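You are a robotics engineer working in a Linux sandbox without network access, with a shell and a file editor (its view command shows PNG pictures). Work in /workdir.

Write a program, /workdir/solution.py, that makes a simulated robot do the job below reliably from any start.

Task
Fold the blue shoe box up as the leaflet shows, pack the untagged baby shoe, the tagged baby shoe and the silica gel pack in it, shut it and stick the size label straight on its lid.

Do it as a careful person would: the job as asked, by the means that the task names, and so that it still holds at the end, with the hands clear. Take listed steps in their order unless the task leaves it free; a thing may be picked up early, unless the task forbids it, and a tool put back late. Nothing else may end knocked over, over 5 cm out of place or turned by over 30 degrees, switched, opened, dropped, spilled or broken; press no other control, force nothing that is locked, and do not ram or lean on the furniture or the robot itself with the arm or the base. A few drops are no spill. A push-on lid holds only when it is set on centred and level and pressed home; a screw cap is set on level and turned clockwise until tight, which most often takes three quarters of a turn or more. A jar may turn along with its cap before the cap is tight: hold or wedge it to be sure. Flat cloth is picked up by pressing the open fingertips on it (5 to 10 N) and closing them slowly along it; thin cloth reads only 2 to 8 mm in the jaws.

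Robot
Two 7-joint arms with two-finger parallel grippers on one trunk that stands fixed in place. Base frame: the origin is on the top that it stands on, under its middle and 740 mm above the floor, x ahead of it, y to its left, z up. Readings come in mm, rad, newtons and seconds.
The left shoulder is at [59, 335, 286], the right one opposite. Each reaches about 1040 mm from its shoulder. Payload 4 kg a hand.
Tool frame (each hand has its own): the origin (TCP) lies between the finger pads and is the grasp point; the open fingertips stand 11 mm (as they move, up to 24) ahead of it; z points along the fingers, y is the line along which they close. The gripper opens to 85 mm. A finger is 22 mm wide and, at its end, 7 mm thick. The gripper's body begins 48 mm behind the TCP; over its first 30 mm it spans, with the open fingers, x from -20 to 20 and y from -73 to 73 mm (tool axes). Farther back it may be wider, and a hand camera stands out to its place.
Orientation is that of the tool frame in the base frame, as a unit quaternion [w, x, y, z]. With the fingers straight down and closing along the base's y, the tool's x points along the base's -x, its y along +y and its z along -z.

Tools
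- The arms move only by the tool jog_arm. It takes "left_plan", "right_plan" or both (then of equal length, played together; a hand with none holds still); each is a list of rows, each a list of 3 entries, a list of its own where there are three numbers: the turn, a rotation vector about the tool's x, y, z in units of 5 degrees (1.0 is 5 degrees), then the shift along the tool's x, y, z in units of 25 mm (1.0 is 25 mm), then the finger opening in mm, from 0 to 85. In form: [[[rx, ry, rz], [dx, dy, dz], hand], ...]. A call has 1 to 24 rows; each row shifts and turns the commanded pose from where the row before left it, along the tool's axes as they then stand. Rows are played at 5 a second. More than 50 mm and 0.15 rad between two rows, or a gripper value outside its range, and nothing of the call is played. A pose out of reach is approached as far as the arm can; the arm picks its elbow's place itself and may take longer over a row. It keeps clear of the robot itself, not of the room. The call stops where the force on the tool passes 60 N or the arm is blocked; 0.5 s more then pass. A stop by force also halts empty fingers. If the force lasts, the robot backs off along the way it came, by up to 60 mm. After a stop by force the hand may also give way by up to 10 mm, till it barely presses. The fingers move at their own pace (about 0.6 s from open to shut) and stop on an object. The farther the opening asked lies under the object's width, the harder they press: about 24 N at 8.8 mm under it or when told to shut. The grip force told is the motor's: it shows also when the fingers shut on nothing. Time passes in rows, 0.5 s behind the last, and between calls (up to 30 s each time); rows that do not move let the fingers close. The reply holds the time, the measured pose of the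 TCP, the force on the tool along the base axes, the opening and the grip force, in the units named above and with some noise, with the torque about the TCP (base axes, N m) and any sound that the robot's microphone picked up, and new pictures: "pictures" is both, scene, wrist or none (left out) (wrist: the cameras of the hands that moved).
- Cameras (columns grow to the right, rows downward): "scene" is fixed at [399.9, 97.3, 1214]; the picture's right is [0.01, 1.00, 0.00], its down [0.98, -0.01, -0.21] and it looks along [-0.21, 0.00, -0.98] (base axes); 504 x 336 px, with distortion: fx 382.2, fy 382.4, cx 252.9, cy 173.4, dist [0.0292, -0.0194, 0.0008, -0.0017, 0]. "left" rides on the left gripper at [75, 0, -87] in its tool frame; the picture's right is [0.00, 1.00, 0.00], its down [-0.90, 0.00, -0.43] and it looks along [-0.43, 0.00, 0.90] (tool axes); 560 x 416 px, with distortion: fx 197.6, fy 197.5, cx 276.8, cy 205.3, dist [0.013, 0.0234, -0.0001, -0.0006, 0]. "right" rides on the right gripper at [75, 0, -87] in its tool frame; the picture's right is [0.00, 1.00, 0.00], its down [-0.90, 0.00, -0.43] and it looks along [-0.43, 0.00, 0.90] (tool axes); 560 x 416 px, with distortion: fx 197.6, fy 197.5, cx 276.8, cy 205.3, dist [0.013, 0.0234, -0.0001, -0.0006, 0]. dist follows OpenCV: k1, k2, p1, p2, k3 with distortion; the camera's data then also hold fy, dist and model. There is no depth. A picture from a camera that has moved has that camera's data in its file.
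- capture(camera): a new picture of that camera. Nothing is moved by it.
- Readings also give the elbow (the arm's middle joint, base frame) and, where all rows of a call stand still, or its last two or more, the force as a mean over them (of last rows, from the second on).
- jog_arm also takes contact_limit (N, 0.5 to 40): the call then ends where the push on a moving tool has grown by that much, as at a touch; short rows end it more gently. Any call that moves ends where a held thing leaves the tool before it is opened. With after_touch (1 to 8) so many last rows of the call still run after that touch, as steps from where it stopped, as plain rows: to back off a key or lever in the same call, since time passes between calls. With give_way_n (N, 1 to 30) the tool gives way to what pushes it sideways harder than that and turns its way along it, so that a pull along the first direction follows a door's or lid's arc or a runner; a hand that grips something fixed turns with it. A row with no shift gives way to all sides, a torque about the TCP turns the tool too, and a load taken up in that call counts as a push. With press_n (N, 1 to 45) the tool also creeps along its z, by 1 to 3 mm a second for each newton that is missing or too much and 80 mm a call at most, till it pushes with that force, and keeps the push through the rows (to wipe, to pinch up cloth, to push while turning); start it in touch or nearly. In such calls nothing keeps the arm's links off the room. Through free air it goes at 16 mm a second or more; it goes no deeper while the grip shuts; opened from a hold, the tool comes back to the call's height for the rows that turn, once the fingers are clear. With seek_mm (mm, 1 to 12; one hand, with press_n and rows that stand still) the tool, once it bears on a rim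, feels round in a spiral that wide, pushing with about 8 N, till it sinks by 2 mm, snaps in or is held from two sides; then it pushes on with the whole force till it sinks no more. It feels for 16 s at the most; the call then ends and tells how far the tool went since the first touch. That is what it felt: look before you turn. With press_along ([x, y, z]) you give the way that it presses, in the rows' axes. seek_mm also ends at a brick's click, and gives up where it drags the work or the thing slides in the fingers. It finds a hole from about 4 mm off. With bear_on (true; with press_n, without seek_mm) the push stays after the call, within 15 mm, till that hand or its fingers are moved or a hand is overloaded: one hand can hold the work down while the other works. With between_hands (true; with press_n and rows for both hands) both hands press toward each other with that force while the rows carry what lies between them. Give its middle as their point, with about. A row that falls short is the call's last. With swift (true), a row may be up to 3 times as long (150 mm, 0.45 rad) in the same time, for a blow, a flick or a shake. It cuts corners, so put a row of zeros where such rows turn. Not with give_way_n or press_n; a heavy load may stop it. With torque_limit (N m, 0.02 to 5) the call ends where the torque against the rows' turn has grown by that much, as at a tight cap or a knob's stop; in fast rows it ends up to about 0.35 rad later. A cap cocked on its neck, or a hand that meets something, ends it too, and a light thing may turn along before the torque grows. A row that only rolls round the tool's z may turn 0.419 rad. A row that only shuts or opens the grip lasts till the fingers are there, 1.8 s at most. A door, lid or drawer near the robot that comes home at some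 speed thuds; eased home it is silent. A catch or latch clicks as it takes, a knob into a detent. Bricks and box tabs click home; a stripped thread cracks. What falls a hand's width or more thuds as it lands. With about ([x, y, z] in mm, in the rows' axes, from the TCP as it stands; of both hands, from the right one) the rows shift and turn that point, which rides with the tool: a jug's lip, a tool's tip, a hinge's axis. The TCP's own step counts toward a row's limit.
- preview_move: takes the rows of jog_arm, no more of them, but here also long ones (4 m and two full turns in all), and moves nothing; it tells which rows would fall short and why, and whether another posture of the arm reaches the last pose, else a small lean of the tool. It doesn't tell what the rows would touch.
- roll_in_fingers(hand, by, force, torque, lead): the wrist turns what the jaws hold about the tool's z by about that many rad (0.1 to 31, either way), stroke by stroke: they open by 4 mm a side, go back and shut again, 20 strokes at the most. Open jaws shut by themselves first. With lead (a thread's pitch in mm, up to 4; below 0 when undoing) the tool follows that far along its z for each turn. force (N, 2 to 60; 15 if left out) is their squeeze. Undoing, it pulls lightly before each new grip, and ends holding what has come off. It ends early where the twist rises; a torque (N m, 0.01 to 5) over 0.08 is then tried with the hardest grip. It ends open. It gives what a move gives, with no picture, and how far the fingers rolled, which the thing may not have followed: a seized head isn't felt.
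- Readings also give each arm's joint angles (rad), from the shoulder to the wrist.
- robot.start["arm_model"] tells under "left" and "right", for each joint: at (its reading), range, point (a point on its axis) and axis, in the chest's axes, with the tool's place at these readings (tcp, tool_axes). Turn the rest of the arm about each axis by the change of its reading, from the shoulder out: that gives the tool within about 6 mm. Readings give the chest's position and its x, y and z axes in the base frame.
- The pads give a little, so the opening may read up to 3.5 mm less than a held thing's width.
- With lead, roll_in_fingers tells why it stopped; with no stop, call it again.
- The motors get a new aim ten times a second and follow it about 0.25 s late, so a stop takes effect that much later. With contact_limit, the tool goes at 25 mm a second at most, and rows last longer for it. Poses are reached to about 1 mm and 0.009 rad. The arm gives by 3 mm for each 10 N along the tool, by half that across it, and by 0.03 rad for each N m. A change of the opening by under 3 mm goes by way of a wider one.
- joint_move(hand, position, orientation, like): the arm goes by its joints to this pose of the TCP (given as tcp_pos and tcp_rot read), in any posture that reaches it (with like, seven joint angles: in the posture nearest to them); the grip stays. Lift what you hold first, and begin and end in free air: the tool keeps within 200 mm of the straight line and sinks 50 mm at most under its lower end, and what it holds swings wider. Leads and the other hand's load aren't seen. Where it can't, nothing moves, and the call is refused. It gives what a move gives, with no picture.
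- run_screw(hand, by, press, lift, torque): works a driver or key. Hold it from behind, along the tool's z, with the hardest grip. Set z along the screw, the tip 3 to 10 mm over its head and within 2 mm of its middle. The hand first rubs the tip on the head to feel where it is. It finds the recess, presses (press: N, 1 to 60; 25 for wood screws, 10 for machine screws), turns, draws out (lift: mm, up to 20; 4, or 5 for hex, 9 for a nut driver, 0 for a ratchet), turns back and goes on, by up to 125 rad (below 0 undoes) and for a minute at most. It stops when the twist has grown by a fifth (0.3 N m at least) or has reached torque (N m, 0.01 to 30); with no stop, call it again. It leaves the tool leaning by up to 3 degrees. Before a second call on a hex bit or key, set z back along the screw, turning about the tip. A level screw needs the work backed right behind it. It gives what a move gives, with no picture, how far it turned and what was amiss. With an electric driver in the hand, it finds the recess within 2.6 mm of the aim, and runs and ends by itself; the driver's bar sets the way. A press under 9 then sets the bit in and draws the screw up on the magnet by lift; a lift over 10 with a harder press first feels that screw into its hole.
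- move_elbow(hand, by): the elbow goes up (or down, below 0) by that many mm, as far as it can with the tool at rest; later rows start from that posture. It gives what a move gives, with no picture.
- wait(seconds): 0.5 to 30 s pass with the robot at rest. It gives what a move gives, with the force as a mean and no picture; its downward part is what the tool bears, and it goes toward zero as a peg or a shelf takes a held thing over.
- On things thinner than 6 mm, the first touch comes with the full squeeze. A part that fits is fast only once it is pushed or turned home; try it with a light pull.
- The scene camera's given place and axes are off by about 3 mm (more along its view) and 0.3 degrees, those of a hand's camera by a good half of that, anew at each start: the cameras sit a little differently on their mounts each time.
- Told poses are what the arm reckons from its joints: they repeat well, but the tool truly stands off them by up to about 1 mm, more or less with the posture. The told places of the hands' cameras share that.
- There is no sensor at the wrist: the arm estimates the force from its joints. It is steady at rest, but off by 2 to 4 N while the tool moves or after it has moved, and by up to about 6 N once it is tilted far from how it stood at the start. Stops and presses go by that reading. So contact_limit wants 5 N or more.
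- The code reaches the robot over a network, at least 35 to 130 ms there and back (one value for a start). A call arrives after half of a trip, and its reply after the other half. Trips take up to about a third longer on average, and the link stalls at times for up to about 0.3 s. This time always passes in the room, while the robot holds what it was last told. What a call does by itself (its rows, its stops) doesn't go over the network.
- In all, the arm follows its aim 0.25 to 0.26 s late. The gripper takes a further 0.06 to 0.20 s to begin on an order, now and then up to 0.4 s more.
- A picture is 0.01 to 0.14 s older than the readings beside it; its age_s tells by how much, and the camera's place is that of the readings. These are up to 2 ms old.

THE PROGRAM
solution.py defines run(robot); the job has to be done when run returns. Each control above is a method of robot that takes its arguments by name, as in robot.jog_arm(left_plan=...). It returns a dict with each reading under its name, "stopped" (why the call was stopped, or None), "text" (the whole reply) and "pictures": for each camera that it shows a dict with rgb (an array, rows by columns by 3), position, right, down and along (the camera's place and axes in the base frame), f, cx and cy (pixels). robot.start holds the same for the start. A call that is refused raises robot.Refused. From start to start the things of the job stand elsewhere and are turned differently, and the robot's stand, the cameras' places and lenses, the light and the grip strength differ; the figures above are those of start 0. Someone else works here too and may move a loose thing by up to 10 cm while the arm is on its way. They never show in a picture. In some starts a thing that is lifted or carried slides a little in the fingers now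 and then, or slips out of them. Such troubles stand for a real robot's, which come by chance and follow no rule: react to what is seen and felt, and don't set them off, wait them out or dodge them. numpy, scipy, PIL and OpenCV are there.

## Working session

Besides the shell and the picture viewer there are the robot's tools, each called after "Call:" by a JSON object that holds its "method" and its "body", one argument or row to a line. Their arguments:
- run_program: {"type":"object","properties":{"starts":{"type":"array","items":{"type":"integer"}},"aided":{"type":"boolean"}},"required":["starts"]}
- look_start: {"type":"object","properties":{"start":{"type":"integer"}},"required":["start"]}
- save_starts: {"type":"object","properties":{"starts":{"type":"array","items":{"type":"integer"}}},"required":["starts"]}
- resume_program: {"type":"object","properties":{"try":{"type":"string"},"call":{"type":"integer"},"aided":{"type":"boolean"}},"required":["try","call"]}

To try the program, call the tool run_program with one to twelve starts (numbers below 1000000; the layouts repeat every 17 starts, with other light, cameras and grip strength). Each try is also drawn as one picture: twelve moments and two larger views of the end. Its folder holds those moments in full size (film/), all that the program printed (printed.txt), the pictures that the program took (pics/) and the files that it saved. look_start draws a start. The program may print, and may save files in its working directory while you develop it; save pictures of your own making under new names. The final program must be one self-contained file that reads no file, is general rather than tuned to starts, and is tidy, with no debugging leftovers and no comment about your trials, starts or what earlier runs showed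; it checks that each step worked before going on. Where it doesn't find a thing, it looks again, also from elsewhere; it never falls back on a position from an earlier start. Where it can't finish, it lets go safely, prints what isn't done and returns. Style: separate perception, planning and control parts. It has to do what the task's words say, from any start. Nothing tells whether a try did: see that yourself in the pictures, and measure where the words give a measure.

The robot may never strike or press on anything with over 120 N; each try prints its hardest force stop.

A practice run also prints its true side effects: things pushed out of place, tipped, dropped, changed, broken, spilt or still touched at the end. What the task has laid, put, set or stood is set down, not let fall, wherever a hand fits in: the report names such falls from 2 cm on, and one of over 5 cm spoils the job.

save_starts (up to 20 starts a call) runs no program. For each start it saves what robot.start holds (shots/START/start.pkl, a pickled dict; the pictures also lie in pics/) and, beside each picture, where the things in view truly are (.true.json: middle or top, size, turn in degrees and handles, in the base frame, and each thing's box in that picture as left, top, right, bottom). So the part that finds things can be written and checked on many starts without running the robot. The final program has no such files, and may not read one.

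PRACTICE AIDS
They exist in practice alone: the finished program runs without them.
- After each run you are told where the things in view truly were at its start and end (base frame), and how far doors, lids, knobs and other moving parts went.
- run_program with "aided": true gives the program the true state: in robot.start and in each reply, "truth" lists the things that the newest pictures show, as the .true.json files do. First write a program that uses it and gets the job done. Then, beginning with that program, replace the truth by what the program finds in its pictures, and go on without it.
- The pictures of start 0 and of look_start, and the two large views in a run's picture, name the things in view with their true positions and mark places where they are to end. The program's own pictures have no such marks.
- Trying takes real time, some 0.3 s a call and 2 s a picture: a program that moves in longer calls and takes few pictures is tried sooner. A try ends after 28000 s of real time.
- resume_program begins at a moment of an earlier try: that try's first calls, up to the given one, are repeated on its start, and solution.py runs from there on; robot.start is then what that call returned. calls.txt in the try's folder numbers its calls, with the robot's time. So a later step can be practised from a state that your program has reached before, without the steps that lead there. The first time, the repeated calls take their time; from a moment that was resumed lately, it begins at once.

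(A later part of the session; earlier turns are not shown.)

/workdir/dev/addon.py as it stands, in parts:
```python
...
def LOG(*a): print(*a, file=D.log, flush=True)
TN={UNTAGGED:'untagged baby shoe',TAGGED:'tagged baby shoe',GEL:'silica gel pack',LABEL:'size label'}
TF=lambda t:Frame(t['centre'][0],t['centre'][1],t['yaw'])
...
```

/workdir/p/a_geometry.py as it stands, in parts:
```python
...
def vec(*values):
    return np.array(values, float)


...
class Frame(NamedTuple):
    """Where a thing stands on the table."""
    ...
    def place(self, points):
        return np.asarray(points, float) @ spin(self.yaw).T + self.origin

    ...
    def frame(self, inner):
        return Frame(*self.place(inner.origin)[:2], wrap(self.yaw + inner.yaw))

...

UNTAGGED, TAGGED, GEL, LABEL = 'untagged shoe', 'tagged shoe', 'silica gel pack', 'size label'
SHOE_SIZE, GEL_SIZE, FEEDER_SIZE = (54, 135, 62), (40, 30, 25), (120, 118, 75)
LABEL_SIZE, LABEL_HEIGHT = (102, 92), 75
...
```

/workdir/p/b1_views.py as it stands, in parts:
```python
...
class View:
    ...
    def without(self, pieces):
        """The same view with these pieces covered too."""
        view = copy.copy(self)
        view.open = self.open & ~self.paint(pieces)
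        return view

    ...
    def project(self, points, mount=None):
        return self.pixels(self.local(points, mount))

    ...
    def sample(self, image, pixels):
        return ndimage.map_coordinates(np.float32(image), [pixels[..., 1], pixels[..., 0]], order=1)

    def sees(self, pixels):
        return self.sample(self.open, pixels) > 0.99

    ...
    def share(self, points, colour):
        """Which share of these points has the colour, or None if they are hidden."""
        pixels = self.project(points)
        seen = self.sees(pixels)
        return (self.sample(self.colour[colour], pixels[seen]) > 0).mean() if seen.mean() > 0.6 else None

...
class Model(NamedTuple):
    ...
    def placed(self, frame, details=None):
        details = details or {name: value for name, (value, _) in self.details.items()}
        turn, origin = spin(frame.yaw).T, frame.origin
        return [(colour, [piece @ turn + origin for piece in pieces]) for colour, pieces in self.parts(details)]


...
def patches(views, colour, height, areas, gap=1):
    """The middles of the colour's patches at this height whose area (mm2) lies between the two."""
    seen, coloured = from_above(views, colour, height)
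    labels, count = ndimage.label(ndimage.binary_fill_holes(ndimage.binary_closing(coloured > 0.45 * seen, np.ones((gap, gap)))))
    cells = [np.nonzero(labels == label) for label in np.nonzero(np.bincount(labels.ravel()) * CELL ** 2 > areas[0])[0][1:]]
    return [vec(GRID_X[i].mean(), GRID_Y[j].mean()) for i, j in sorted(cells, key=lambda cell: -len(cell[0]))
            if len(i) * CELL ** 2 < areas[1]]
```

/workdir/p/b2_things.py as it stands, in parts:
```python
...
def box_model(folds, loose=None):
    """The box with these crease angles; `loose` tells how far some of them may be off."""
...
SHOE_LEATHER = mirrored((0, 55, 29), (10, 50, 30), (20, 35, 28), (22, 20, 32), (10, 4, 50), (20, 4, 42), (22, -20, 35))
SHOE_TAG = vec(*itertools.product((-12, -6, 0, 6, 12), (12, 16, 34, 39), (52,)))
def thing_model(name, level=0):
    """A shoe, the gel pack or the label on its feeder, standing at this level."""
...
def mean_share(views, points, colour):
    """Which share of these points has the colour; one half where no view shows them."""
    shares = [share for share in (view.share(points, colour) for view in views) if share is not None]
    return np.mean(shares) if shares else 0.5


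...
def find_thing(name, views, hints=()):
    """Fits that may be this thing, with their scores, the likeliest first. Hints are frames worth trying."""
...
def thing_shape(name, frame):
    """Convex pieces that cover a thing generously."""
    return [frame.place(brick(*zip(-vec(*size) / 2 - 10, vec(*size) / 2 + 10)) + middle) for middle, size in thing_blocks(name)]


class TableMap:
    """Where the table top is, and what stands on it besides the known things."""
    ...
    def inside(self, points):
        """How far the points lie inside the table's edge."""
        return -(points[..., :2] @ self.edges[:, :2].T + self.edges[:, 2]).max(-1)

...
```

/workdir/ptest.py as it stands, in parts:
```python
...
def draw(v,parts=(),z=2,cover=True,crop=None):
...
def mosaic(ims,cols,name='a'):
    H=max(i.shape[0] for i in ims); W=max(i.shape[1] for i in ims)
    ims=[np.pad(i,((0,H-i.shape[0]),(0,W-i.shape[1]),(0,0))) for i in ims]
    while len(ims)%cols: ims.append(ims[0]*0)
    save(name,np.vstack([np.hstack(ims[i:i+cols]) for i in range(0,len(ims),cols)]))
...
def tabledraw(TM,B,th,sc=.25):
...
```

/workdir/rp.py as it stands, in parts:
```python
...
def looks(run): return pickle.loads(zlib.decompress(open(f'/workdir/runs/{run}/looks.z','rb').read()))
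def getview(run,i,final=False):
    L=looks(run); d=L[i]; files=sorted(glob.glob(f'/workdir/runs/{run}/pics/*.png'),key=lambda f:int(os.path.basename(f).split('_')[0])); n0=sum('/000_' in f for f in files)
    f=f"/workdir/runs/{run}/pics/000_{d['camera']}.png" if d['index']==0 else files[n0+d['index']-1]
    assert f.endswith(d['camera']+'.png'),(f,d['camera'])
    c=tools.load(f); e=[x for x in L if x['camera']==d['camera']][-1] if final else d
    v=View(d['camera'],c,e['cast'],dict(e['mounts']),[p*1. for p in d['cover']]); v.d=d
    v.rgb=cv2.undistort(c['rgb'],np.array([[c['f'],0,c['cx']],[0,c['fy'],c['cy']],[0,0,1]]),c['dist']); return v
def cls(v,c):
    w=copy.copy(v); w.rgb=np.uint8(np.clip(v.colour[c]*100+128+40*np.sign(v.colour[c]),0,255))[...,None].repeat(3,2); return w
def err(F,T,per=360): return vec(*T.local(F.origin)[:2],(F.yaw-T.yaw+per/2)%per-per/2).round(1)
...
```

View /workdir/v/a.png

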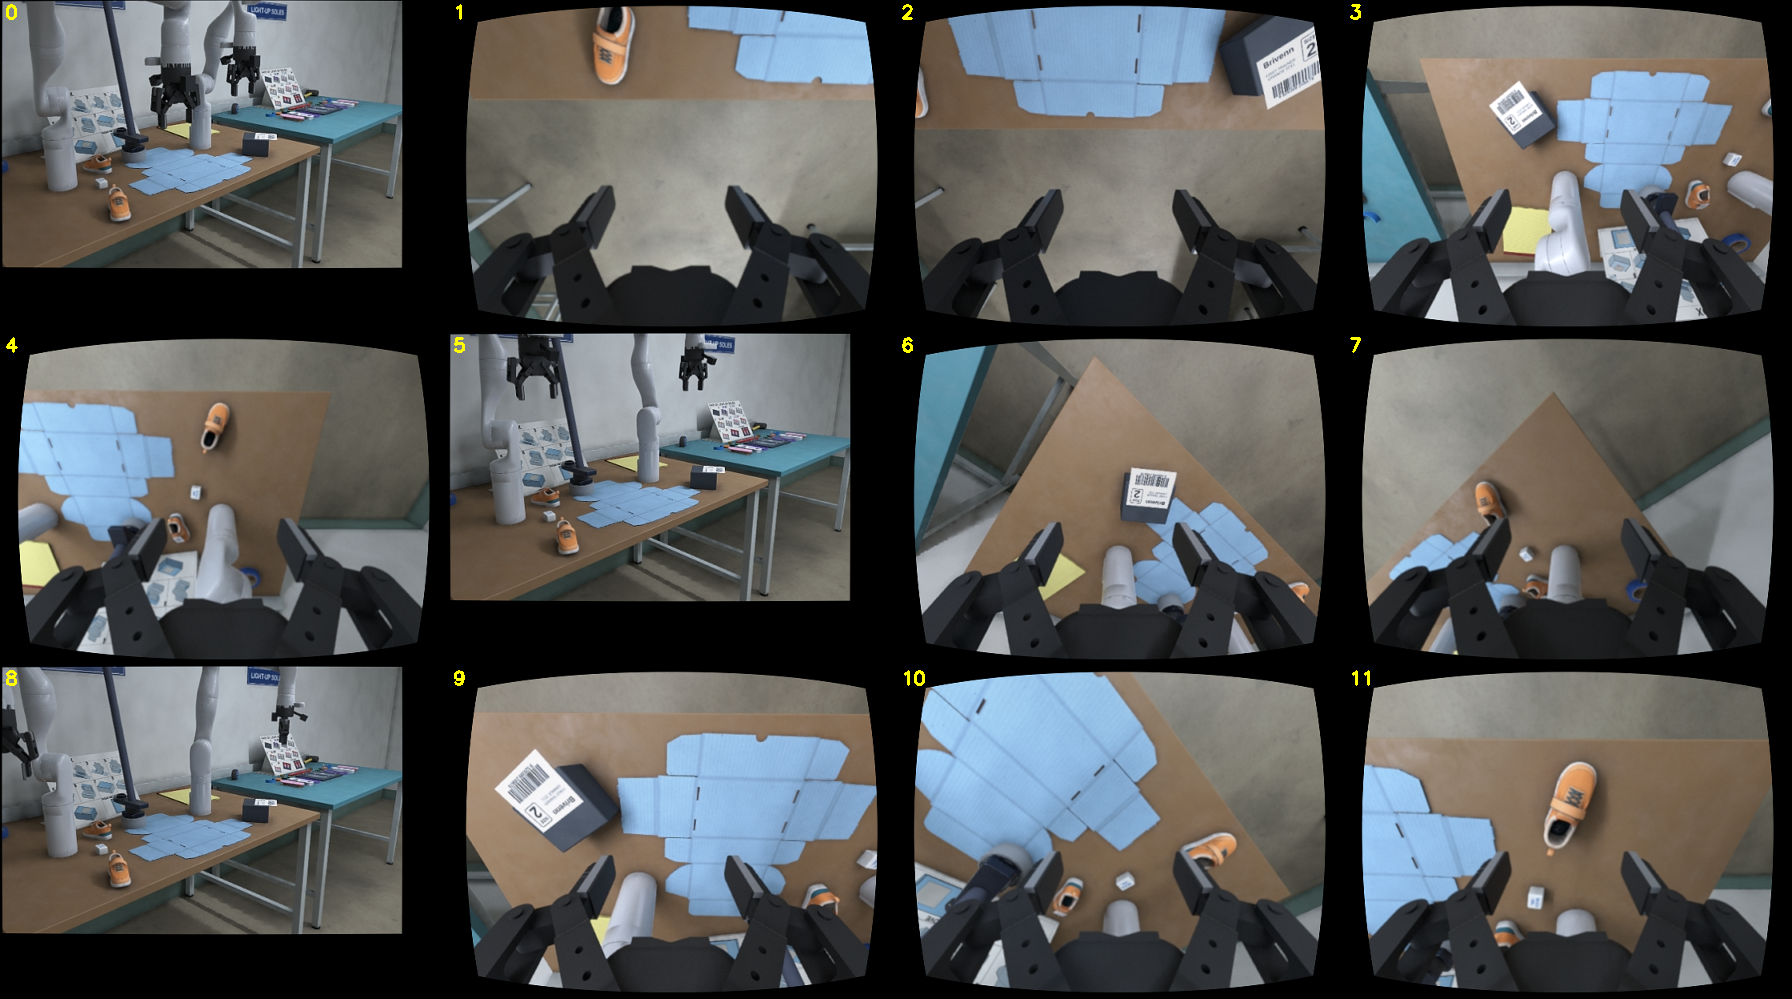

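```bash
cd /workdir; cat > /tmp/t.py <<'E'
from rp import *
run='057_start16'
V=[getview(run,i,True) for i in range(11)]
T=TF(looks(run)[-1]['truth']['size label'])
print(patches(V,'white',LABEL_HEIGHT,(2500,16000)), T)
for f,s in find_thing(LABEL,V,[T]): print(vec(*f.frame),f.quality,f.support,s)
top=vec(*itertools.product(range(-45,46,15),(58,70,82),(75,)))
for v in V:
    px=v.project(T.place(top)); 
    if v.sees(px).mean()>.5: print(v.camera,v.d['cast'],np.median(v.sample(v.warmth,px)),np.median(v.sample(v.light,px)),v.share(T.place(top),'grey'))
print({k:v for k,v in looks(run)[-1].items() if k in('cast','mounts')})
run='057_start9'
ims=[]
for i in (12,30):
    v=getview(run,i); T=TF(v.d['truth']['tagged baby shoe'])
    for f,s in find_thing(TAGGED,[v],[T])[:2]: print(i,err(f.frame,T),f.quality,f.support,s,mean_share([v],f.frame.place(SHOE_TAG),'white'),mean_share([v],f.frame.place(SHOE_LEATHER),'orange'),v.d['cast'])
    P=thing_model(TAGGED).placed(T)
    ims+=[draw(v,P,3,crop=(*T[:2],30,480)),draw(cls(v,'shoe'),P,3,crop=(*T[:2],30,480)),draw(cls(v,'white'),(),3,crop=(*T[:2],30,480))]
mosaic(ims,3)
E
python3 /tmp/t.py 2>&1 | tail -30 || true; PYTHONPATH=/workdir python3 /tmp/t.py
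```

```text
[array([487.44, 525.51]), array([327.53, 457.32]), array([-10.42, 978.19]), array([-140.07,   90.65]), array([ 445.35, -657.11]), array([ 686.46, -586.33]), array([-259.19, -501.44]), array([  59.32, -256.51])] Frame(x=327.0, y=458.0, yaw=124.0)
[326.67 457.98 123.72] 0.8076923076923077 525 0.8492063492063492
[326.67 457.98 123.72] 0.8076923076923077 525 0.8492063492063492
[-134.85   77.95   96.75] 0.3472222222222222 25 0.13563368055555555
[   2.45 1089.32   66.54] 0.30158730158730157 38 0.13643235071806498
[ 457.72 -665.68  101.16] 0.03757225433526012 13 0.006541597853014038
[503.99 585.09 -50.46] 0.028985507246376812 10 0.0
scene 0 -0.2107862 4.472745 0.5238095238095238
left 0 -0.24579065 4.4671664 1.0
left 0 -0.2512433 4.5890985 1.0
scene 0 -0.21056296 4.4440956 0.7142857142857143
left -0.08499999999999974 -0.27059335 4.3116 1.0
scene -0.09499999999999975 -0.20624718 4.3657713 0.8095238095238095
left -0.08499999999999974 -0.2512003 4.5632973 1.0
{'cast': np.float64(-0.10499999999999976), 'mounts': {'left': array([ 0.04, -1.46, -0.48, -0.16,  0.13, -0.  ]), 'right': array([ 1.69,  0.77,  2.36, -0.12, -0.12,  0.01])}}
12 [-1.4  0.2 -0.2] 0.640625 82 0.80078125 0.95 0.5714285714285714 -0.08499999999999974
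12 [-1.4  0.2 -0.2] 0.6328125 81 0.791015625 0.95 0.6428571428571429 -0.08499999999999974
30 [ 1.4 -0.4 -0.7] 0.7704918032786885 94 0.9631147540983606 0.95 0.42857142857142855 -0.08499999999999974
30 [ 1.4 -0.4 -0.7] 0.7622950819672131 93 0.9528688524590163 0.95 0.42857142857142855 -0.08499999999999974Traceback (most recent call last):
  File "/tmp/t.py", line 1, in <module>
    from rp import *
  File "/workdir/rp.py", line 1, in <module>
    from ptest import *
  File "/workdir/ptest.py", line 2, in <module>
    import tools; from tools import save
    ^^^^^^^^^^^^
  File "/workdir/tools.py", line 1, in <module>
    import json,cv2,numpy as np,glob,pickle
ModuleNotFoundError: No module named 'cv2'
```

View /workdir/v/a.png

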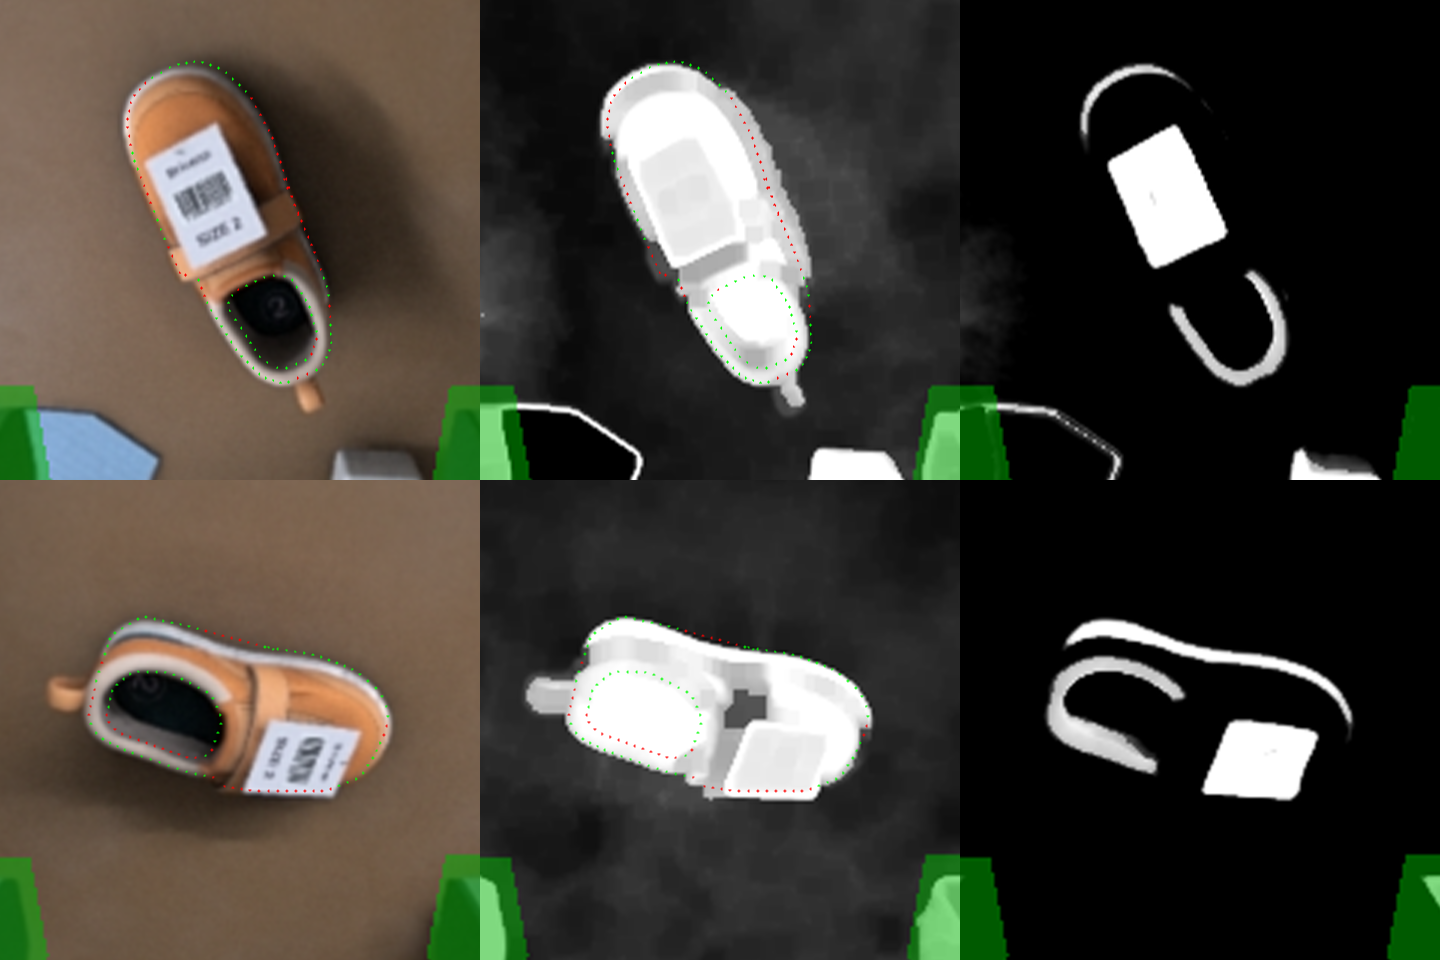

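```bash
cd /workdir; cat > /tmp/t.py <<'E'
from rp import *
run='057_start16'
V=[getview(run,i,True) for i in range(11)]
d=looks(run)[14]; B=Frame(*d['box']); th={k:Frame(*f) for k,f in d['things'].items()}
T=TF(looks(run)[-1]['truth']['size label'])
blank=box_model({}).placed(B)[0][1]
TM=TableMap(V[:9],blank); print(TM.inside(T.origin), TM.edges)
sh=[p for n,f in th.items() for p in thing_shape(n,f)]
W=[v.without(sh) for v in V]
print(patches(W,'white',LABEL_HEIGHT,(2500,16000)))
for f,s in find_thing(LABEL,W): print(vec(*f.frame),f.quality,f.support,s,TM.inside(f.frame.origin))
mosaic([tabledraw(TM,[(B,{},(0,0,255))],th,.4)]+[draw(cls(V[i],'wood'),z=1) for i in (2,3,6,9,5)],3)
E
python3 /tmp/t.py; cat p/c4_handling.py
```

```text
-107.33126291998997 [[   1.     -0.02 -458.34]
 [  -1.      0.   -300.  ]
 [  -0.94    0.34 -416.31]
 [  -0.03   -1.   -619.66]
 [   0.     -1.   -622.  ]
 [   1.     -0.   -450.  ]
 [   0.89    0.45 -389.97]
 [   0.9     0.44 -388.55]
 [   0.32    0.95 -667.87]
 [   0.82    0.57 -427.31]
 [   0.8     0.6  -444.  ]
 [   0.      1.   -704.  ]
 [   0.04    1.   -698.2 ]]
[array([487.44, 525.51]), array([ 499.66, -385.65]), array([327.53, 457.32]), array([-10.42, 978.19]), array([-140.07,   90.65]), array([ 445.35, -657.11]), array([ 686.46, -586.33]), array([-259.19, -501.44])]
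[326.67 457.98 123.72] 0.8076923076923077 525 0.8492063492063492 -107.03132712829836
[-134.85   77.95   96.75] 0.3472222222222222 25 0.13563368055555555 165.14714843680412
[   2.45 1089.32   66.54] 0.30158730158730157 38 0.13643235071806498 -390.5169202178515
[ 486.97 -322.26   94.78] 0.07317073170731707 39 0.04458841463414633 -36.97133767421633
[503.99 585.09 -50.46] 0.028985507246376812 10 0.0 -322.4686831436584

# ======================================================================================
# Planning: looking, packing and labelling
# ======================================================================================

# x, y, z and camera azimuth of the left hand; the right hand's places are their mirror images
LOOKOUTS = ((300, 330, 420, 0), (330, 560, 330, 40), (550, 300, 350, 180), (120, 650, 330, -60), (420, 170, 330, 100))
PARKED = LOOKOUTS[1]


def lookout(hand, place):
    x, y, z, camera = place
    return on_hand(hand, tcp_at((x, y, z), down(camera), 85))


def on_hand(hand, way):
    """The left hand's waypoint, mirrored for the right hand."""
    return way if hand == 'left' else way._replace(p=way.p * (1, -1, 1), R=way.R * np.outer((1, -1, 1), (1, -1, 1)))


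def awkwardness(hand, ways, solids, clear=12):
    """A cost for waypoints near the limits of the arm or near solids."""
    return short(25, arm_margin(hand, *stacked(ways))) + 3 * short(clear, solids.clearance(*hand_cloud(ways)))


def viewpoint(point, distance, solids, now, rolls):
    """One of the hands in `now`, and a waypoint from which its camera sees the point at this distance."""
    choices = []
    for hand, camera, (azimuth, tilt) in itertools.product(
            now, range(0, 360, 45), [(0, 0), *itertools.product(range(0, 360, 45), (15, 30))]):
        way = tips_at(point, lean(azimuth, tilt) @ down(camera), 85).drawn_back(distance)
        effort = norm(way.p - now[hand].p) / 42 + abs(arm_posture(hand, way.p, way.R)[2] - rolls[hand]) / 8
        choices.append((tilt + effort + awkwardness(hand, [way], solids, 30), hand, way))
    return min(choices, key=lambda choice: choice[0])[1:]


class Grasp(NamedTuple):
    """How a hand takes a thing (its own frame) and where it puts it down (the box's frame)."""
    cost: float
    hand: str
    open: Way
    shut: Way
    loose: Way
    slot: Frame

    def above(self):
        return self.open.drawn_back(110)

    def take(self):
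        return [self.open.drawn_back(45), self.open.paced(10), self.shut._replace(rows=4)]

    def over_slot(self, height, **pace):
        """The shut hand in the box's frame, with the thing this high over the table."""
        return self.slot.way(self.shut.shifted((0, 0, height), **pace))

    def leave(self, level):
        loose = self.slot.way(self.loose.shifted((0, 0, level)))
        return [loose._replace(rows=3), loose.drawn_back(45, step=15), loose.drawn_back(45).shifted((0, 0, 80))]


def grasp_choices(name, toes, row):
    """Effort, waypoints (open, shut, loose) and slot of each grasp, for shoes whose toes point to side `toes`.

    A shoe is pinched by that side of its collar which will face the middle of the box, and lies in
    the front or the back row (-1, +1). The gel pack lies ahead of the toes.
    """
    for tilt in (0, 15, -15, 30, -30):
        if name == GEL:
            for camera, turn in itertools.product(range(0, 360, 90), (0, 180)):
                R, width = lean(camera, tilt) @ down(camera), 40 if camera % 180 else 30
                slot = Frame(toes * (69 if width == 40 else 72), -2, turn - camera)
                if tilt * cos(turn) * toes <= 0:
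                    yield (abs(tilt) + 8 * (width == 30),
                           [tips_at((0, 0, 9 + 6 * sin(abs(tilt))), R, width + play) for play in (22, -6, 8)], slot)
        else:
            for camera in (FRONT, BACK):
                z = 36 if tilt else 32
                point, R = (16 * toes * row, -29.5 - (52 - z) * sin(tilt) / cos(tilt), z), lean(BACK, tilt) @ down(camera)
                yield abs(tilt), [tips_at(point, R, width) for width in (22, 0, 18)], Frame(-22 * toes, 27.2 * row, -90 * toes)


def choose_grasp(name, frame, toes, row, box, around):
    """The handiest grasp of a thing that stands at `frame` amid the solids `around`."""
    walls, choices = box_solids(box, OPEN_BOX) + STAND, []
    for hand, (effort, ways, slot) in itertools.product(HANDS, grasp_choices(name, toes, row)):
        grasp = Grasp(effort, hand, *ways, slot)
        at_thing = [frame.way(way) for way in (grasp.above(), *grasp.take())]
        at_box = [box.way(way) for way in (grasp.over_slot(105), *grasp.leave(4))]
        choices.append(grasp._replace(cost=effort + awkwardness(hand, at_thing, around) + awkwardness(hand, at_box, walls, 0)))
    return min(choices, key=lambda grasp: grasp.cost)


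def choose_packing(things, box, around):
    """The side that the toes point to, and each thing's row."""
    def cost(choice):
        return sum(choose_grasp(name, things[name], choice[0], row, box, around(name)).cost for name, row in choice[1].items())

    return min(((toes, {UNTAGGED: row, TAGGED: -row, GEL: 0}) for toes in (1, -1) for row in (1, -1)), key=cost)


def load_spheres(name, shut):
    """Spheres round a thing that is held by the waypoint `shut`, in the tool's frame."""
    middles, radius = (vec((0, 0, 12)), 24) if name == GEL else (vec(*((0, y, 30) for y in (-40, 0, 40))), 31)
    return (middles - shut.p) @ shut.R, np.full(len(middles), radius)


def carry(hand, start, roll, goal, box, solids, load):
    """Rows that carry a thing low to the box, round its standing lid if need be."""
    choices = [route(hand, start, roll, goal, solids, load)]
    for side in (1, -1):
        gate = goal._replace(p=box.place((250 * side, -15, goal.p[2])))
        cost, path = route(hand, start, roll, gate, solids, load)
        choices.append((cost + 6 + short(10, reach_margin(hand, gate.p, gate.R)), path + straight(gate, goal.paced(35))))
    return min(choices, key=lambda choice: choice[0])[1]


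LID_TOP = 76.5
LABEL_GRIP = 13                             # the label is held this far inside its free edge


class Labelling(NamedTuple):
    """Which hand carries the label, how it holds it, and where the label goes in the box's frame."""
    hand: str
    camera: int
    skew: int
    tilt: int
    place: Frame

    def upper_finger(self, out, z, width=0, **pace):
        """The upper fingertip this far outside the label's free edge, in the label's frame."""
        R = spin(self.skew) @ lean(FRONT, self.tilt) @ down(self.camera)
        return tips_at((0, -LABEL_SIZE[1] / 2 - out, z), R, width, 1 if R[2, 1] > 0 else -1, **pace)

    def above(self):
        return self.upper_finger(30, 150, 24)

    def take(self):
        return [self.upper_finger(20, 85, 24), self.upper_finger(2 - LABEL_GRIP, 82, 24, step=10),
                *(self.upper_finger(2 - LABEL_GRIP, 82, width) for width in (18, 12, 6, 0, 0, 0))]

    def peeled(self, z):
        return self.upper_finger(-LABEL_GRIP - 4 - min(12, (z - 92) * 0.6), z, step=4)

    def over_lid(self, height):
        return self.upper_finger(-LABEL_GRIP, LID_TOP + height)

    def lay(self):
        """The label is swung down about its far edge."""
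        length = LABEL_SIZE[1] - LABEL_GRIP
        return [self.upper_finger(length * cos(angle) - LABEL_SIZE[1], LID_TOP + length * sin(angle), step=4)
                for angle in (44, 36, 26, 14, 8)]

    def leave(self):
        return [self.upper_finger(-LABEL_GRIP, LID_TOP + 11, 6, rows=3),
                *(self.upper_finger(out, LID_TOP + 11, 6, step=2) for out in (-3, 8, 20)),
                self.upper_finger(60, LID_TOP + 60, 8, step=15)]


def choose_labelling(label, box, around):
    choices = []
    for hand, camera, skew, tilt, turn in itertools.product(HANDS, (0, 180), (0, 15, -15, 30, -30), (55, 45), (0, 180)):
        plan = Labelling(hand, camera, skew, tilt, Frame(20, 0, turn))
        at_feeder = [label.way(way) for way in (plan.above(), *plan.take()[:2], plan.peeled(150))]
        at_lid = [box.frame(plan.place).way(way) for way in (plan.over_lid(100), *plan.lay(), plan.leave()[-1])]
        choices.append((abs(skew) + 55 - tilt + turn / 12 + awkwardness(hand, at_feeder + at_lid, around), plan))
    return min(choices, key=lambda choice: choice[0])[1]


class Dabbing(NamedTuple):
    """The other hand's shut fingers pin the label's far half down and then press it on all over."""
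    R: np.ndarray

    def over(self, x, y, height, **pace):
        return tips_at((x, y, LID_TOP + height), self.R, 0, **pace)

    def above(self):
        return self.over(0, 25, 20).drawn_back(130)

    def pin(self):
        return [self.over(0, 25, 17), self.over(0, 25, -3, step=6)]

    def dabs(self):
        spots = [(x, y) for row, y in enumerate((36, 12, -12, -36)) for x in (39, 13, -13, -39)[::(-1) ** row]]
        return [self.over(0, 25, 8, step=6), *(way for spot in spots for way in (
            self.over(*spot, 8), self.over(*spot, -3.5, step=6), self.over(*spot, -3.5), self.over(*spot, 8, step=6))), self.above()]


def choose_dabbing(plan, box, around):
    frame, hand = box.frame(plan.place), other(plan.hand)
    solids = sum((hand_solids(frame.way(way)) for way in (plan.over_lid(110), *plan.lay()[::2])), around)
    choices = []
    for camera, (azimuth, tilt) in itertools.product(range(0, 360, 30), [(0, 0), *itertools.product(range(0, 360, 30), (12, 25))]):
        dabbing = Dabbing(lean(azimuth, tilt) @ down(camera))
        cost = awkwardness(hand, [frame.way(way) for way in (dabbing.above(), dabbing.over(0, 25, 40))], solids, 45) \
            + short(25, arm_margin(hand, *stacked([frame.way(dabbing.over(x, y, 0)) for x in (-39, 39) for y in (-36, 36)])))
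        choices.append((cost + tilt / 3, dabbing))
    return min(choices, key=lambda choice: choice[0])[1]
```

View /workdir/v/a.png

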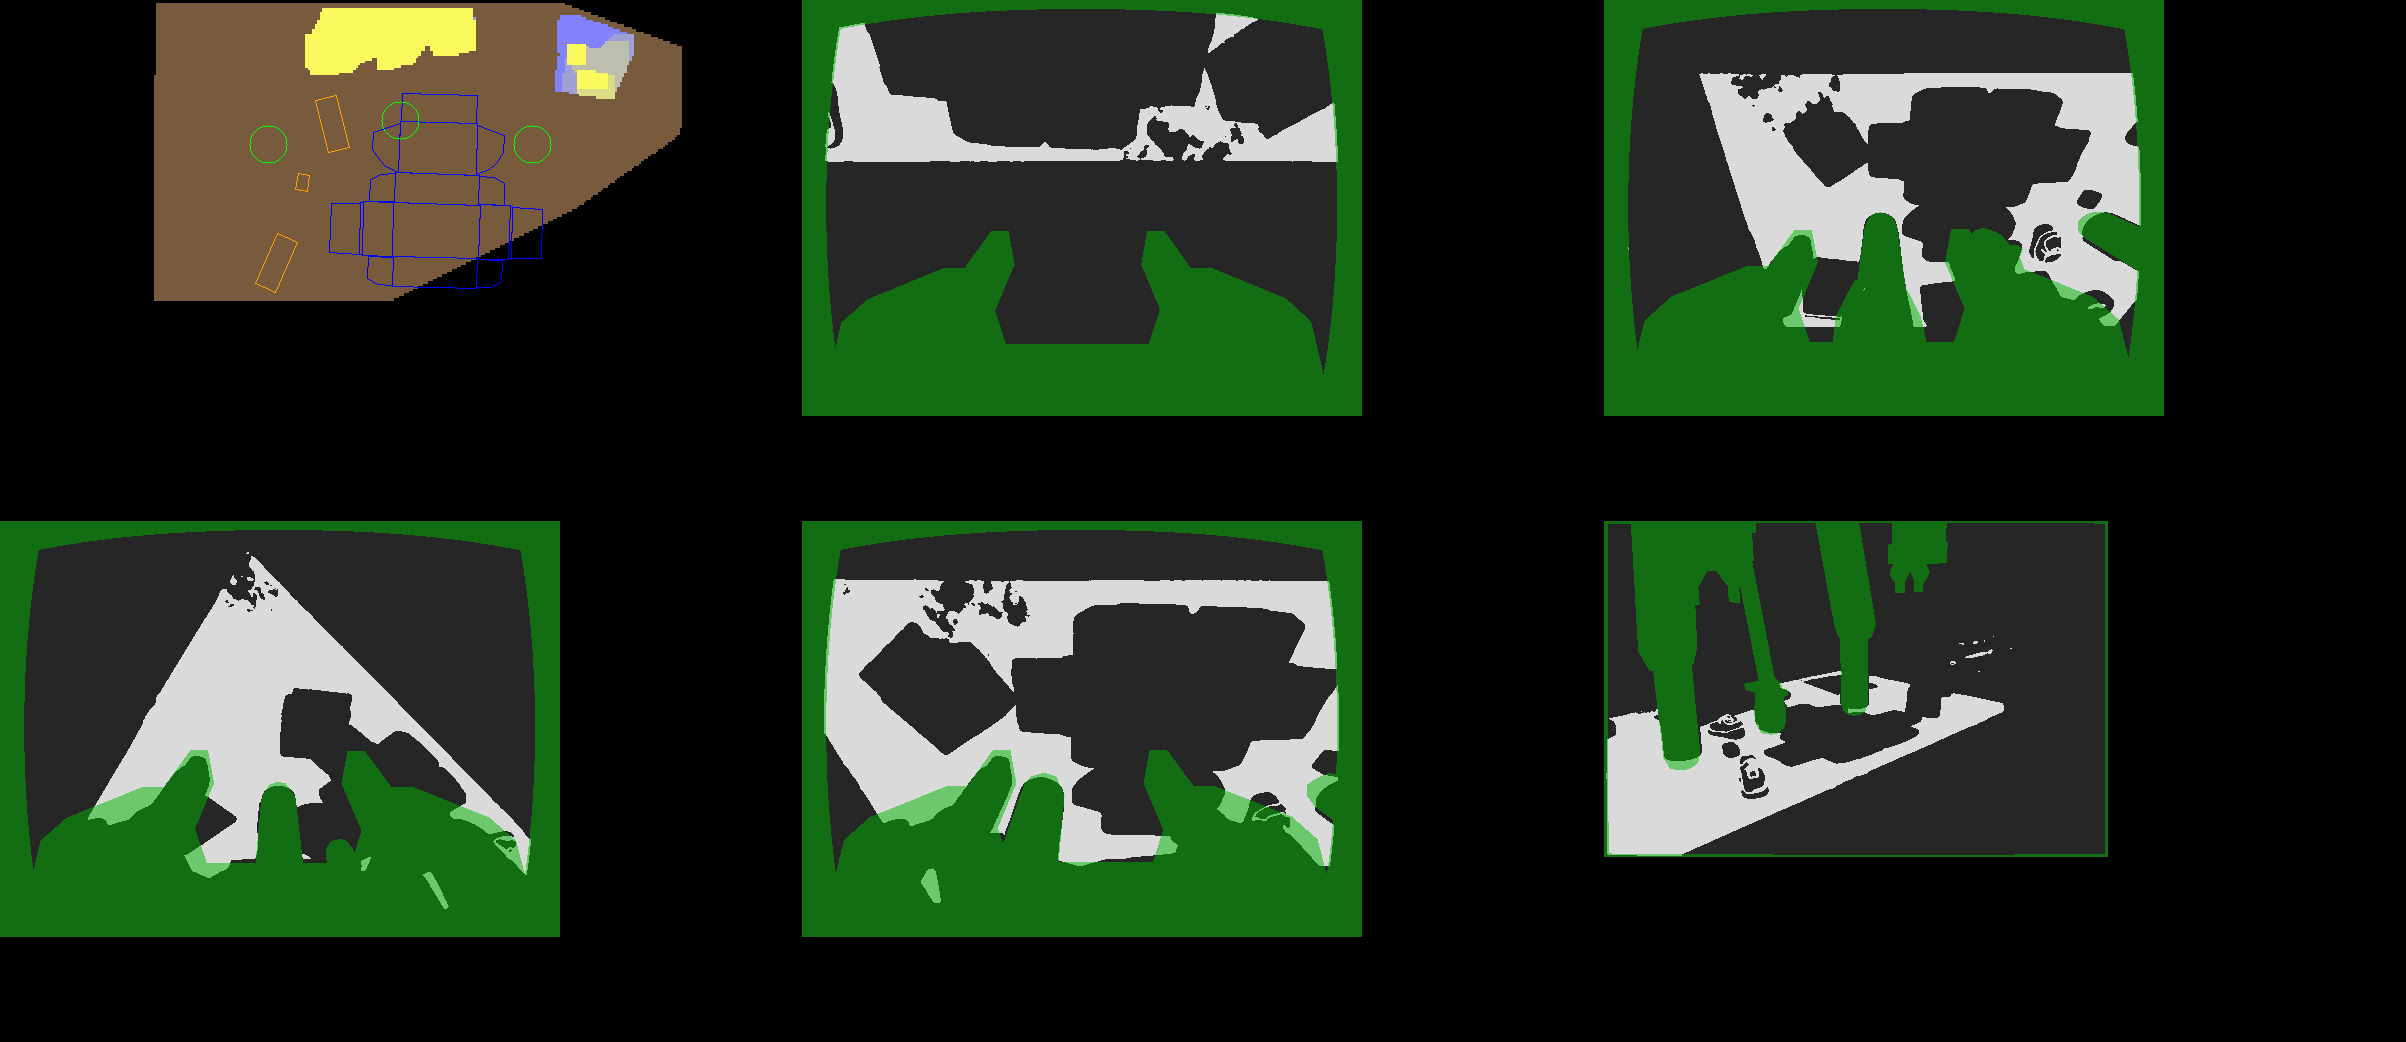

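```bash
cd /workdir; cat p/c3_places.py; cat p/c1_room.py
```

```text
# ======================================================================================
# Planning: where the box stands for each stretch of the job
# ======================================================================================

def hand_on(frame, side):
    return 'left' if side * sin(frame.yaw) > 0 else 'right'


def short(wanted, margin):
    return max(0., wanted - margin)


def arm_margin(hand, p, R):
    """How well an arm reaches all these poses, the last joint's range included."""
    return min(reach_margin(hand, p, R).min(), 2 * (172 - np.abs(arm_posture(hand, p, R)[2]).max()))


def stacked(ways):
    return np.array([way.p for way in ways]), np.array([way.R for way in ways])


class Stretch:
    """What some scripts need of the box's place: reach, room, and the table under the points they press on."""

    def __init__(self, side, scripts, states, feet):
        self.side, self.feet = side, vec(*((u * side, v, 0) for u, v in feet))
        ways = {1: [], -1: []}
        for worker, script in scripts:
            for own, run in zip((1, -1), script.ways()):
                ways[own * worker] += [on_side(worker, way) for way in (in_rows(run[0], run) if run else [])]
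        self.poses = {own: stacked(run) for own, run in ways.items()}
        self.hands = thinned(*hand_cloud(ways[1] + ways[-1]))
        self.box = box_cloud(states)

    def margins(self, frame, room):
        """Weight, wanted margin and actual margin of each need, the cheapest to reckon first."""
        yield 2, 30, room.clutter.inside(frame.place(self.feet)).min()
        for own, (p, R) in self.poses.items():
            yield 1, 25, arm_margin(hand_on(frame, own), frame.place(p), spin(frame.yaw) @ R)
        box = frame.place(self.box)
        yield 3, 20, min(room.clearance(box), STAND.clearance(box[box[:, 2] > 10]))
        yield 3, 15, (room + STAND).clearance(frame.place(self.hands[0]), self.hands[1])


def first_stretch(side):
    return Stretch(side, [(side, front_wall_script()), (-side, back_wall_script()), (side, ears_script(True)),
                          (side, side_wall_script())],
                   [{'front': 86, 'back': angle} for angle in (0, 8, 16, 25, 40, 60, 85)],
                   [(-22, 10), (WALL_MIDDLE, -5), (-180, 90), (250, 35)])


def second_stretch(side):
    holding = Script({'hold': [wall_grip(z, 30, 0) for z in (55, 130)]})
    return Stretch(side, [(side, ears_script(False)), (side, side_wall_script()), (-side, holding)],
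                   [{**WALLS_UP, **side_folded(-side)}], [(WALL_MIDDLE, -5), (-WALL_MIDDLE, -5), (250, 35)])


def last_stretch(side):
    inside = Script({'in': [tips_at((u, 0, 40), down(OUT), 22) for u in (-70, 70)]})
    return Stretch(side, [(side, lid_script()), (-side, flap_script()), (side, wing_script()), (-side, wing_script()),
                          (side, inside), (-side, inside)], [OPEN_BOX], [(108, -40), (-108, -40)])


def slide_path(start, goal, cloud, room):
    """The frames along the roomiest of a few ways to slide the box, and how much room it lacks."""
    def frames(corners):
        path = []
        for one, two in zip(corners, corners[1:]):
            steps = math.ceil(one.distance(two) / 20)
            path += [one.toward(two, (i + 1) / steps) for i in range(steps)]
        return path

    wanted = min(15, room.clearance(start.place(cloud)) - 2)
    best = (math.inf, None)
    for corners in ((start, goal), (start, goal._replace(yaw=start.yaw), goal), (start, start._replace(x=goal.x), goal),
                    (start, start._replace(y=goal.y), goal), (start, start._replace(yaw=goal.yaw), goal)):
        path = frames(corners)
        lack = short(wanted, min((room.clearance(frame.place(cloud)) for frame in path), default=wanted))
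        best = min(best, (lack, path), key=lambda entry: entry[0])
        if lack == 0:
            break
    return best


def choose_place(stretches, box, folds, room):
    """One of the stretches, and the frames through which the box is slid to a place that suits it."""
    cloud = box_cloud([folds])
    places = [box] + [Frame(x, y, wrap(10 * round(box.yaw / 10) + turn)) for x in range(250, 640, 15)
                      for y in range(-400, 401, 25) for turn in range(-60, 61, 10)]
    best = (math.inf, None, None, None)
    for place in sorted(places, key=box.distance):
        effort = box.distance(place) / 25 + 10 * (place is not box)
        for stretch in stretches:
            cost, least = effort, math.inf
            for weight, wanted, margin in stretch.margins(place, room) if cost < best[0] else ():
                cost, least = cost + weight * short(wanted, margin), min(least, margin)
                if cost >= best[0] or least < -25:
                    break
            if cost < best[0] and least >= -25:
                lack, path = slide_path(box, place, cloud, room)
                best = min(best, (cost + 3 * lack, stretch, path, least), key=lambda entry: entry[0])
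    if best[1] is None:
        raise Trouble('there is no place where both arms can work on the box')
    return best[1:3]


def pusher(path, room):
    """The hand and the waypoints (box's frame) with which the flat blank is best pressed and slid along a path."""
    choices = []
    for hand, u, v, camera, tilt in itertools.product(HANDS, (0, 70, -70, 150, -150), (40, 105), (FRONT, BACK), (0, 15, -15, 28, -28)):
        if v < 100 or abs(u) < 100:
            press = pressing((u, v), lean(FRONT, tilt) @ down(camera), 85, 1.5 - 11 * sin(abs(tilt)))
            ways = [frame.way(way) for frame in (path[0], path[-1]) for way in press['start'] + press['press']]
            ways += [frame.way(press['press'][-1]) for frame in path]
            cost = abs(u) / 20 + v / 30 + abs(tilt) / 3 + abs(camera - FRONT) / 60 + short(25, arm_margin(hand, *stacked(ways))) \
                + 3 * short(15, (room + STAND).clearance(*hand_cloud(ways)))
            choices.append((cost, hand, press))
    return min(choices, key=lambda choice: choice[0])[1:]

# ======================================================================================
# Planning: free space and routes
# ======================================================================================

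class Solids:
    """Things to keep clear of."""

    def __init__(self, blocks=(), rods=(), clutter=None):
        self.blocks = list(blocks)          # (middle, axes, half sizes)
        self.rods = list(rods)              # (one end, other end, radius)
        self.clutter = clutter              # a TableMap, or None

    def __add__(self, more):
        return Solids(self.blocks + more.blocks, self.rods + more.rods, self.clutter or more.clutter)

    def distance(self, points):
        nearest = np.full(len(points), 1e3) if self.clutter is None else self.clutter.to_clutter(points)
        for middle, axes, half in self.blocks:
            beyond = np.abs((points - middle) @ axes) - half
            nearest = np.minimum(nearest, norm(np.maximum(beyond, 0)) + np.minimum(beyond.max(1), 0))
        for one, two, radius in self.rods:
            share = np.clip((points - one) @ (two - one) / max(1., (two - one) @ (two - one)), 0, 1)
            nearest = np.minimum(nearest, norm(points - one - share[:, None] * (two - one)) - radius)
        return nearest

    def clearance(self, middles, radii=0.):
        return (self.distance(middles) - radii).min()


STAND = Solids([(vec(-19, 0, 99), np.eye(3), vec(81, 25, 9))], STAND_RODS)
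TABLE_TOP = Solids([(vec(0, 0, -500), np.eye(3), vec(3000, 3000, 500))])


def thing_solids(name, frame):
    return Solids([(frame.place(middle), spin(frame.yaw), vec(*size) / 2) for middle, size in thing_blocks(name)])


def box_solids(frame, folds):
    blocks = []
    for name, (R, shift) in panel_poses(folds).items():
        low, high = np.min(PANELS[name][3], 0), np.max(PANELS[name][3], 0)
        blocks.append((frame.place(R @ vec(*(low + high) / 2, CARD / 2) + shift), spin(frame.yaw) @ R,
                       vec(*(high - low), CARD) / 2))
    return Solids(blocks)


def hand_solids(way):
    return Solids(rods=[(middle, middle, radius) for middle, radius in zip(*hand_cloud([way]))])


def box_cloud(states):
    """Points on the box's outlines, for each of these sets of crease angles."""
    points = [outline + (np.roll(outline, -1, 0) - outline) * share for folds in states
              for outline in panel_outlines(folds).values() for share in np.arange(8) / 8]
    return thinned(np.vstack(points))[0]


def thinned(points, radii=None):
    """Keep one point in each small cell."""
    radii = np.zeros(len(points)) if radii is None else radii
    _, keep = np.unique(np.round(np.column_stack([points / 12, radii / 6])), axis=0, return_index=True)
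    return points[keep], radii[keep]


def tilt_and_yaw(R):
    """An orientation as a turn about a level axis after a turn about the vertical."""
    axis = np.cross([0, 0, 1], -R[:, 2])
    tilt = axis / max(norm(axis), 1e-9) * math.atan2(norm(axis), -R[2, 2])
    camera = Rotation.from_rotvec(-tilt).apply(R[:, 0])
    return tilt, math.degrees(math.atan2(camera[1], camera[0]))


def swing_round(hand, start, goal, bulge, long_way):
    """Rows that take the wrist round the shoulder from one waypoint to another, turning the hand."""
    (tilt0, yaw0), (tilt1, yaw1) = tilt_and_yaw(start.R), tilt_and_yaw(goal.R)
    turn = wrap(yaw1 - yaw0)
    turn -= math.copysign(360, turn) * long_way
    wrists = [way.p - WRIST_TO_TCP * way.R[:, 2] - SHOULDER[hand] for way in (start, goal)]
    radius = [norm(wrist[:2]) for wrist in wrists]
    heading = [math.degrees(math.atan2(wrist[1], wrist[0])) for wrist in wrists]

    def at(share):
        R = Rotation.from_rotvec(tilt0 + (tilt1 - tilt0) * share).as_matrix() @ down(yaw0 + turn * share)
        out = np.interp(share, [0, 1], radius) + bulge * sin(180 * share)
        p = SHOULDER[hand] + spin(np.interp(share, [0, 1], heading))[:, 0] * out + WRIST_TO_TCP * R[:, 2]
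        return Way(vec(p[0], p[1], start.p[2] + (goal.p[2] - start.p[2]) * share), R, goal.width)

    probe = [at(share) for share in np.linspace(0, 1, 17)]
    effort = np.cumsum([0] + [max(norm(b.p - a.p) / 42, Rotation.from_matrix(a.R.T @ b.R).magnitude() / 0.135, 1e-6)
                              for a, b in zip(probe, probe[1:])])
    shares = np.interp(np.linspace(0, effort[-1], math.ceil(effort[-1]) + 1), effort, np.linspace(0, 1, 17))
    return in_rows(start, [at(share).paced(49) for share in shares[1:]])


def route(hand, start, roll, goal, solids, load=None):
    """Cost and rows of the shortest of some ways from start to goal that is in reach and clear of the solids.

    `load` holds the middles (tool frame) and radii of spheres round a carried thing, which is kept low.
    """
    def clearance(ways):
        middles, radii = hand_cloud(ways)
        if load is not None:
            middles = np.vstack([middles] + [load[0] @ way.R.T + way.p for way in ways])
            radii = np.concatenate([radii] + [load[1]] * len(ways))
        return solids.clearance(middles, radii)

    def reach(ways):
        p, R = np.array([way.p for way in ways]), np.array([way.R for way in ways])
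        rolls = np.unwrap(np.append(roll, arm_posture(hand, p, R)[2]), period=360)
        return reach_margin(hand, p, R).min(), np.abs(rolls[1:]).max()

    room = min(30, clearance([start]) - 3, clearance([goal]) - 3)
    slack = min(0, reach([start, goal])[0])
    best = (math.inf, None)
    for height, bulge in itertools.product((0, 160, 230, 300, 360), (0, 110, 220)):
        if 0 < height <= min(start.p[2], goal.p[2]):
            continue
        one, two = (way.shifted((0, 0, max(0, height - way.p[2]))) for way in (start, goal))
        for long_way in (False, True):
            path = in_rows(start, [one] * int(height > start.p[2])) + swing_round(hand, one, two, bulge, long_way)
            path += in_rows(two, [goal] * int(height > goal.p[2]))
            margin, most_roll = reach(path)
            cost = len(path) + 2 * max(0, slack - margin) + 2 * max(0, most_roll - 170)
            cost += 0 if load is None else max(0, height - 160) / 4
            if cost < best[0]:
                cost += 3 * max(0, room - clearance(path))
                best = min(best, (cost, path), key=lambda entry: entry[0])
            if most_roll < 170:
                break
    return best


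def gap_between(paths):
    """How near the two hands come while they follow these paths together."""
    gaps = []
    for row in range(max(map(len, paths))):
        (one, one_radii), (two, two_radii) = (hand_cloud([path[min(row, len(path) - 1)]]) for path in paths)
        gaps.append((norm(one[:, None] - two) - one_radii[:, None] - two_radii).min())
    return min(gaps)
```

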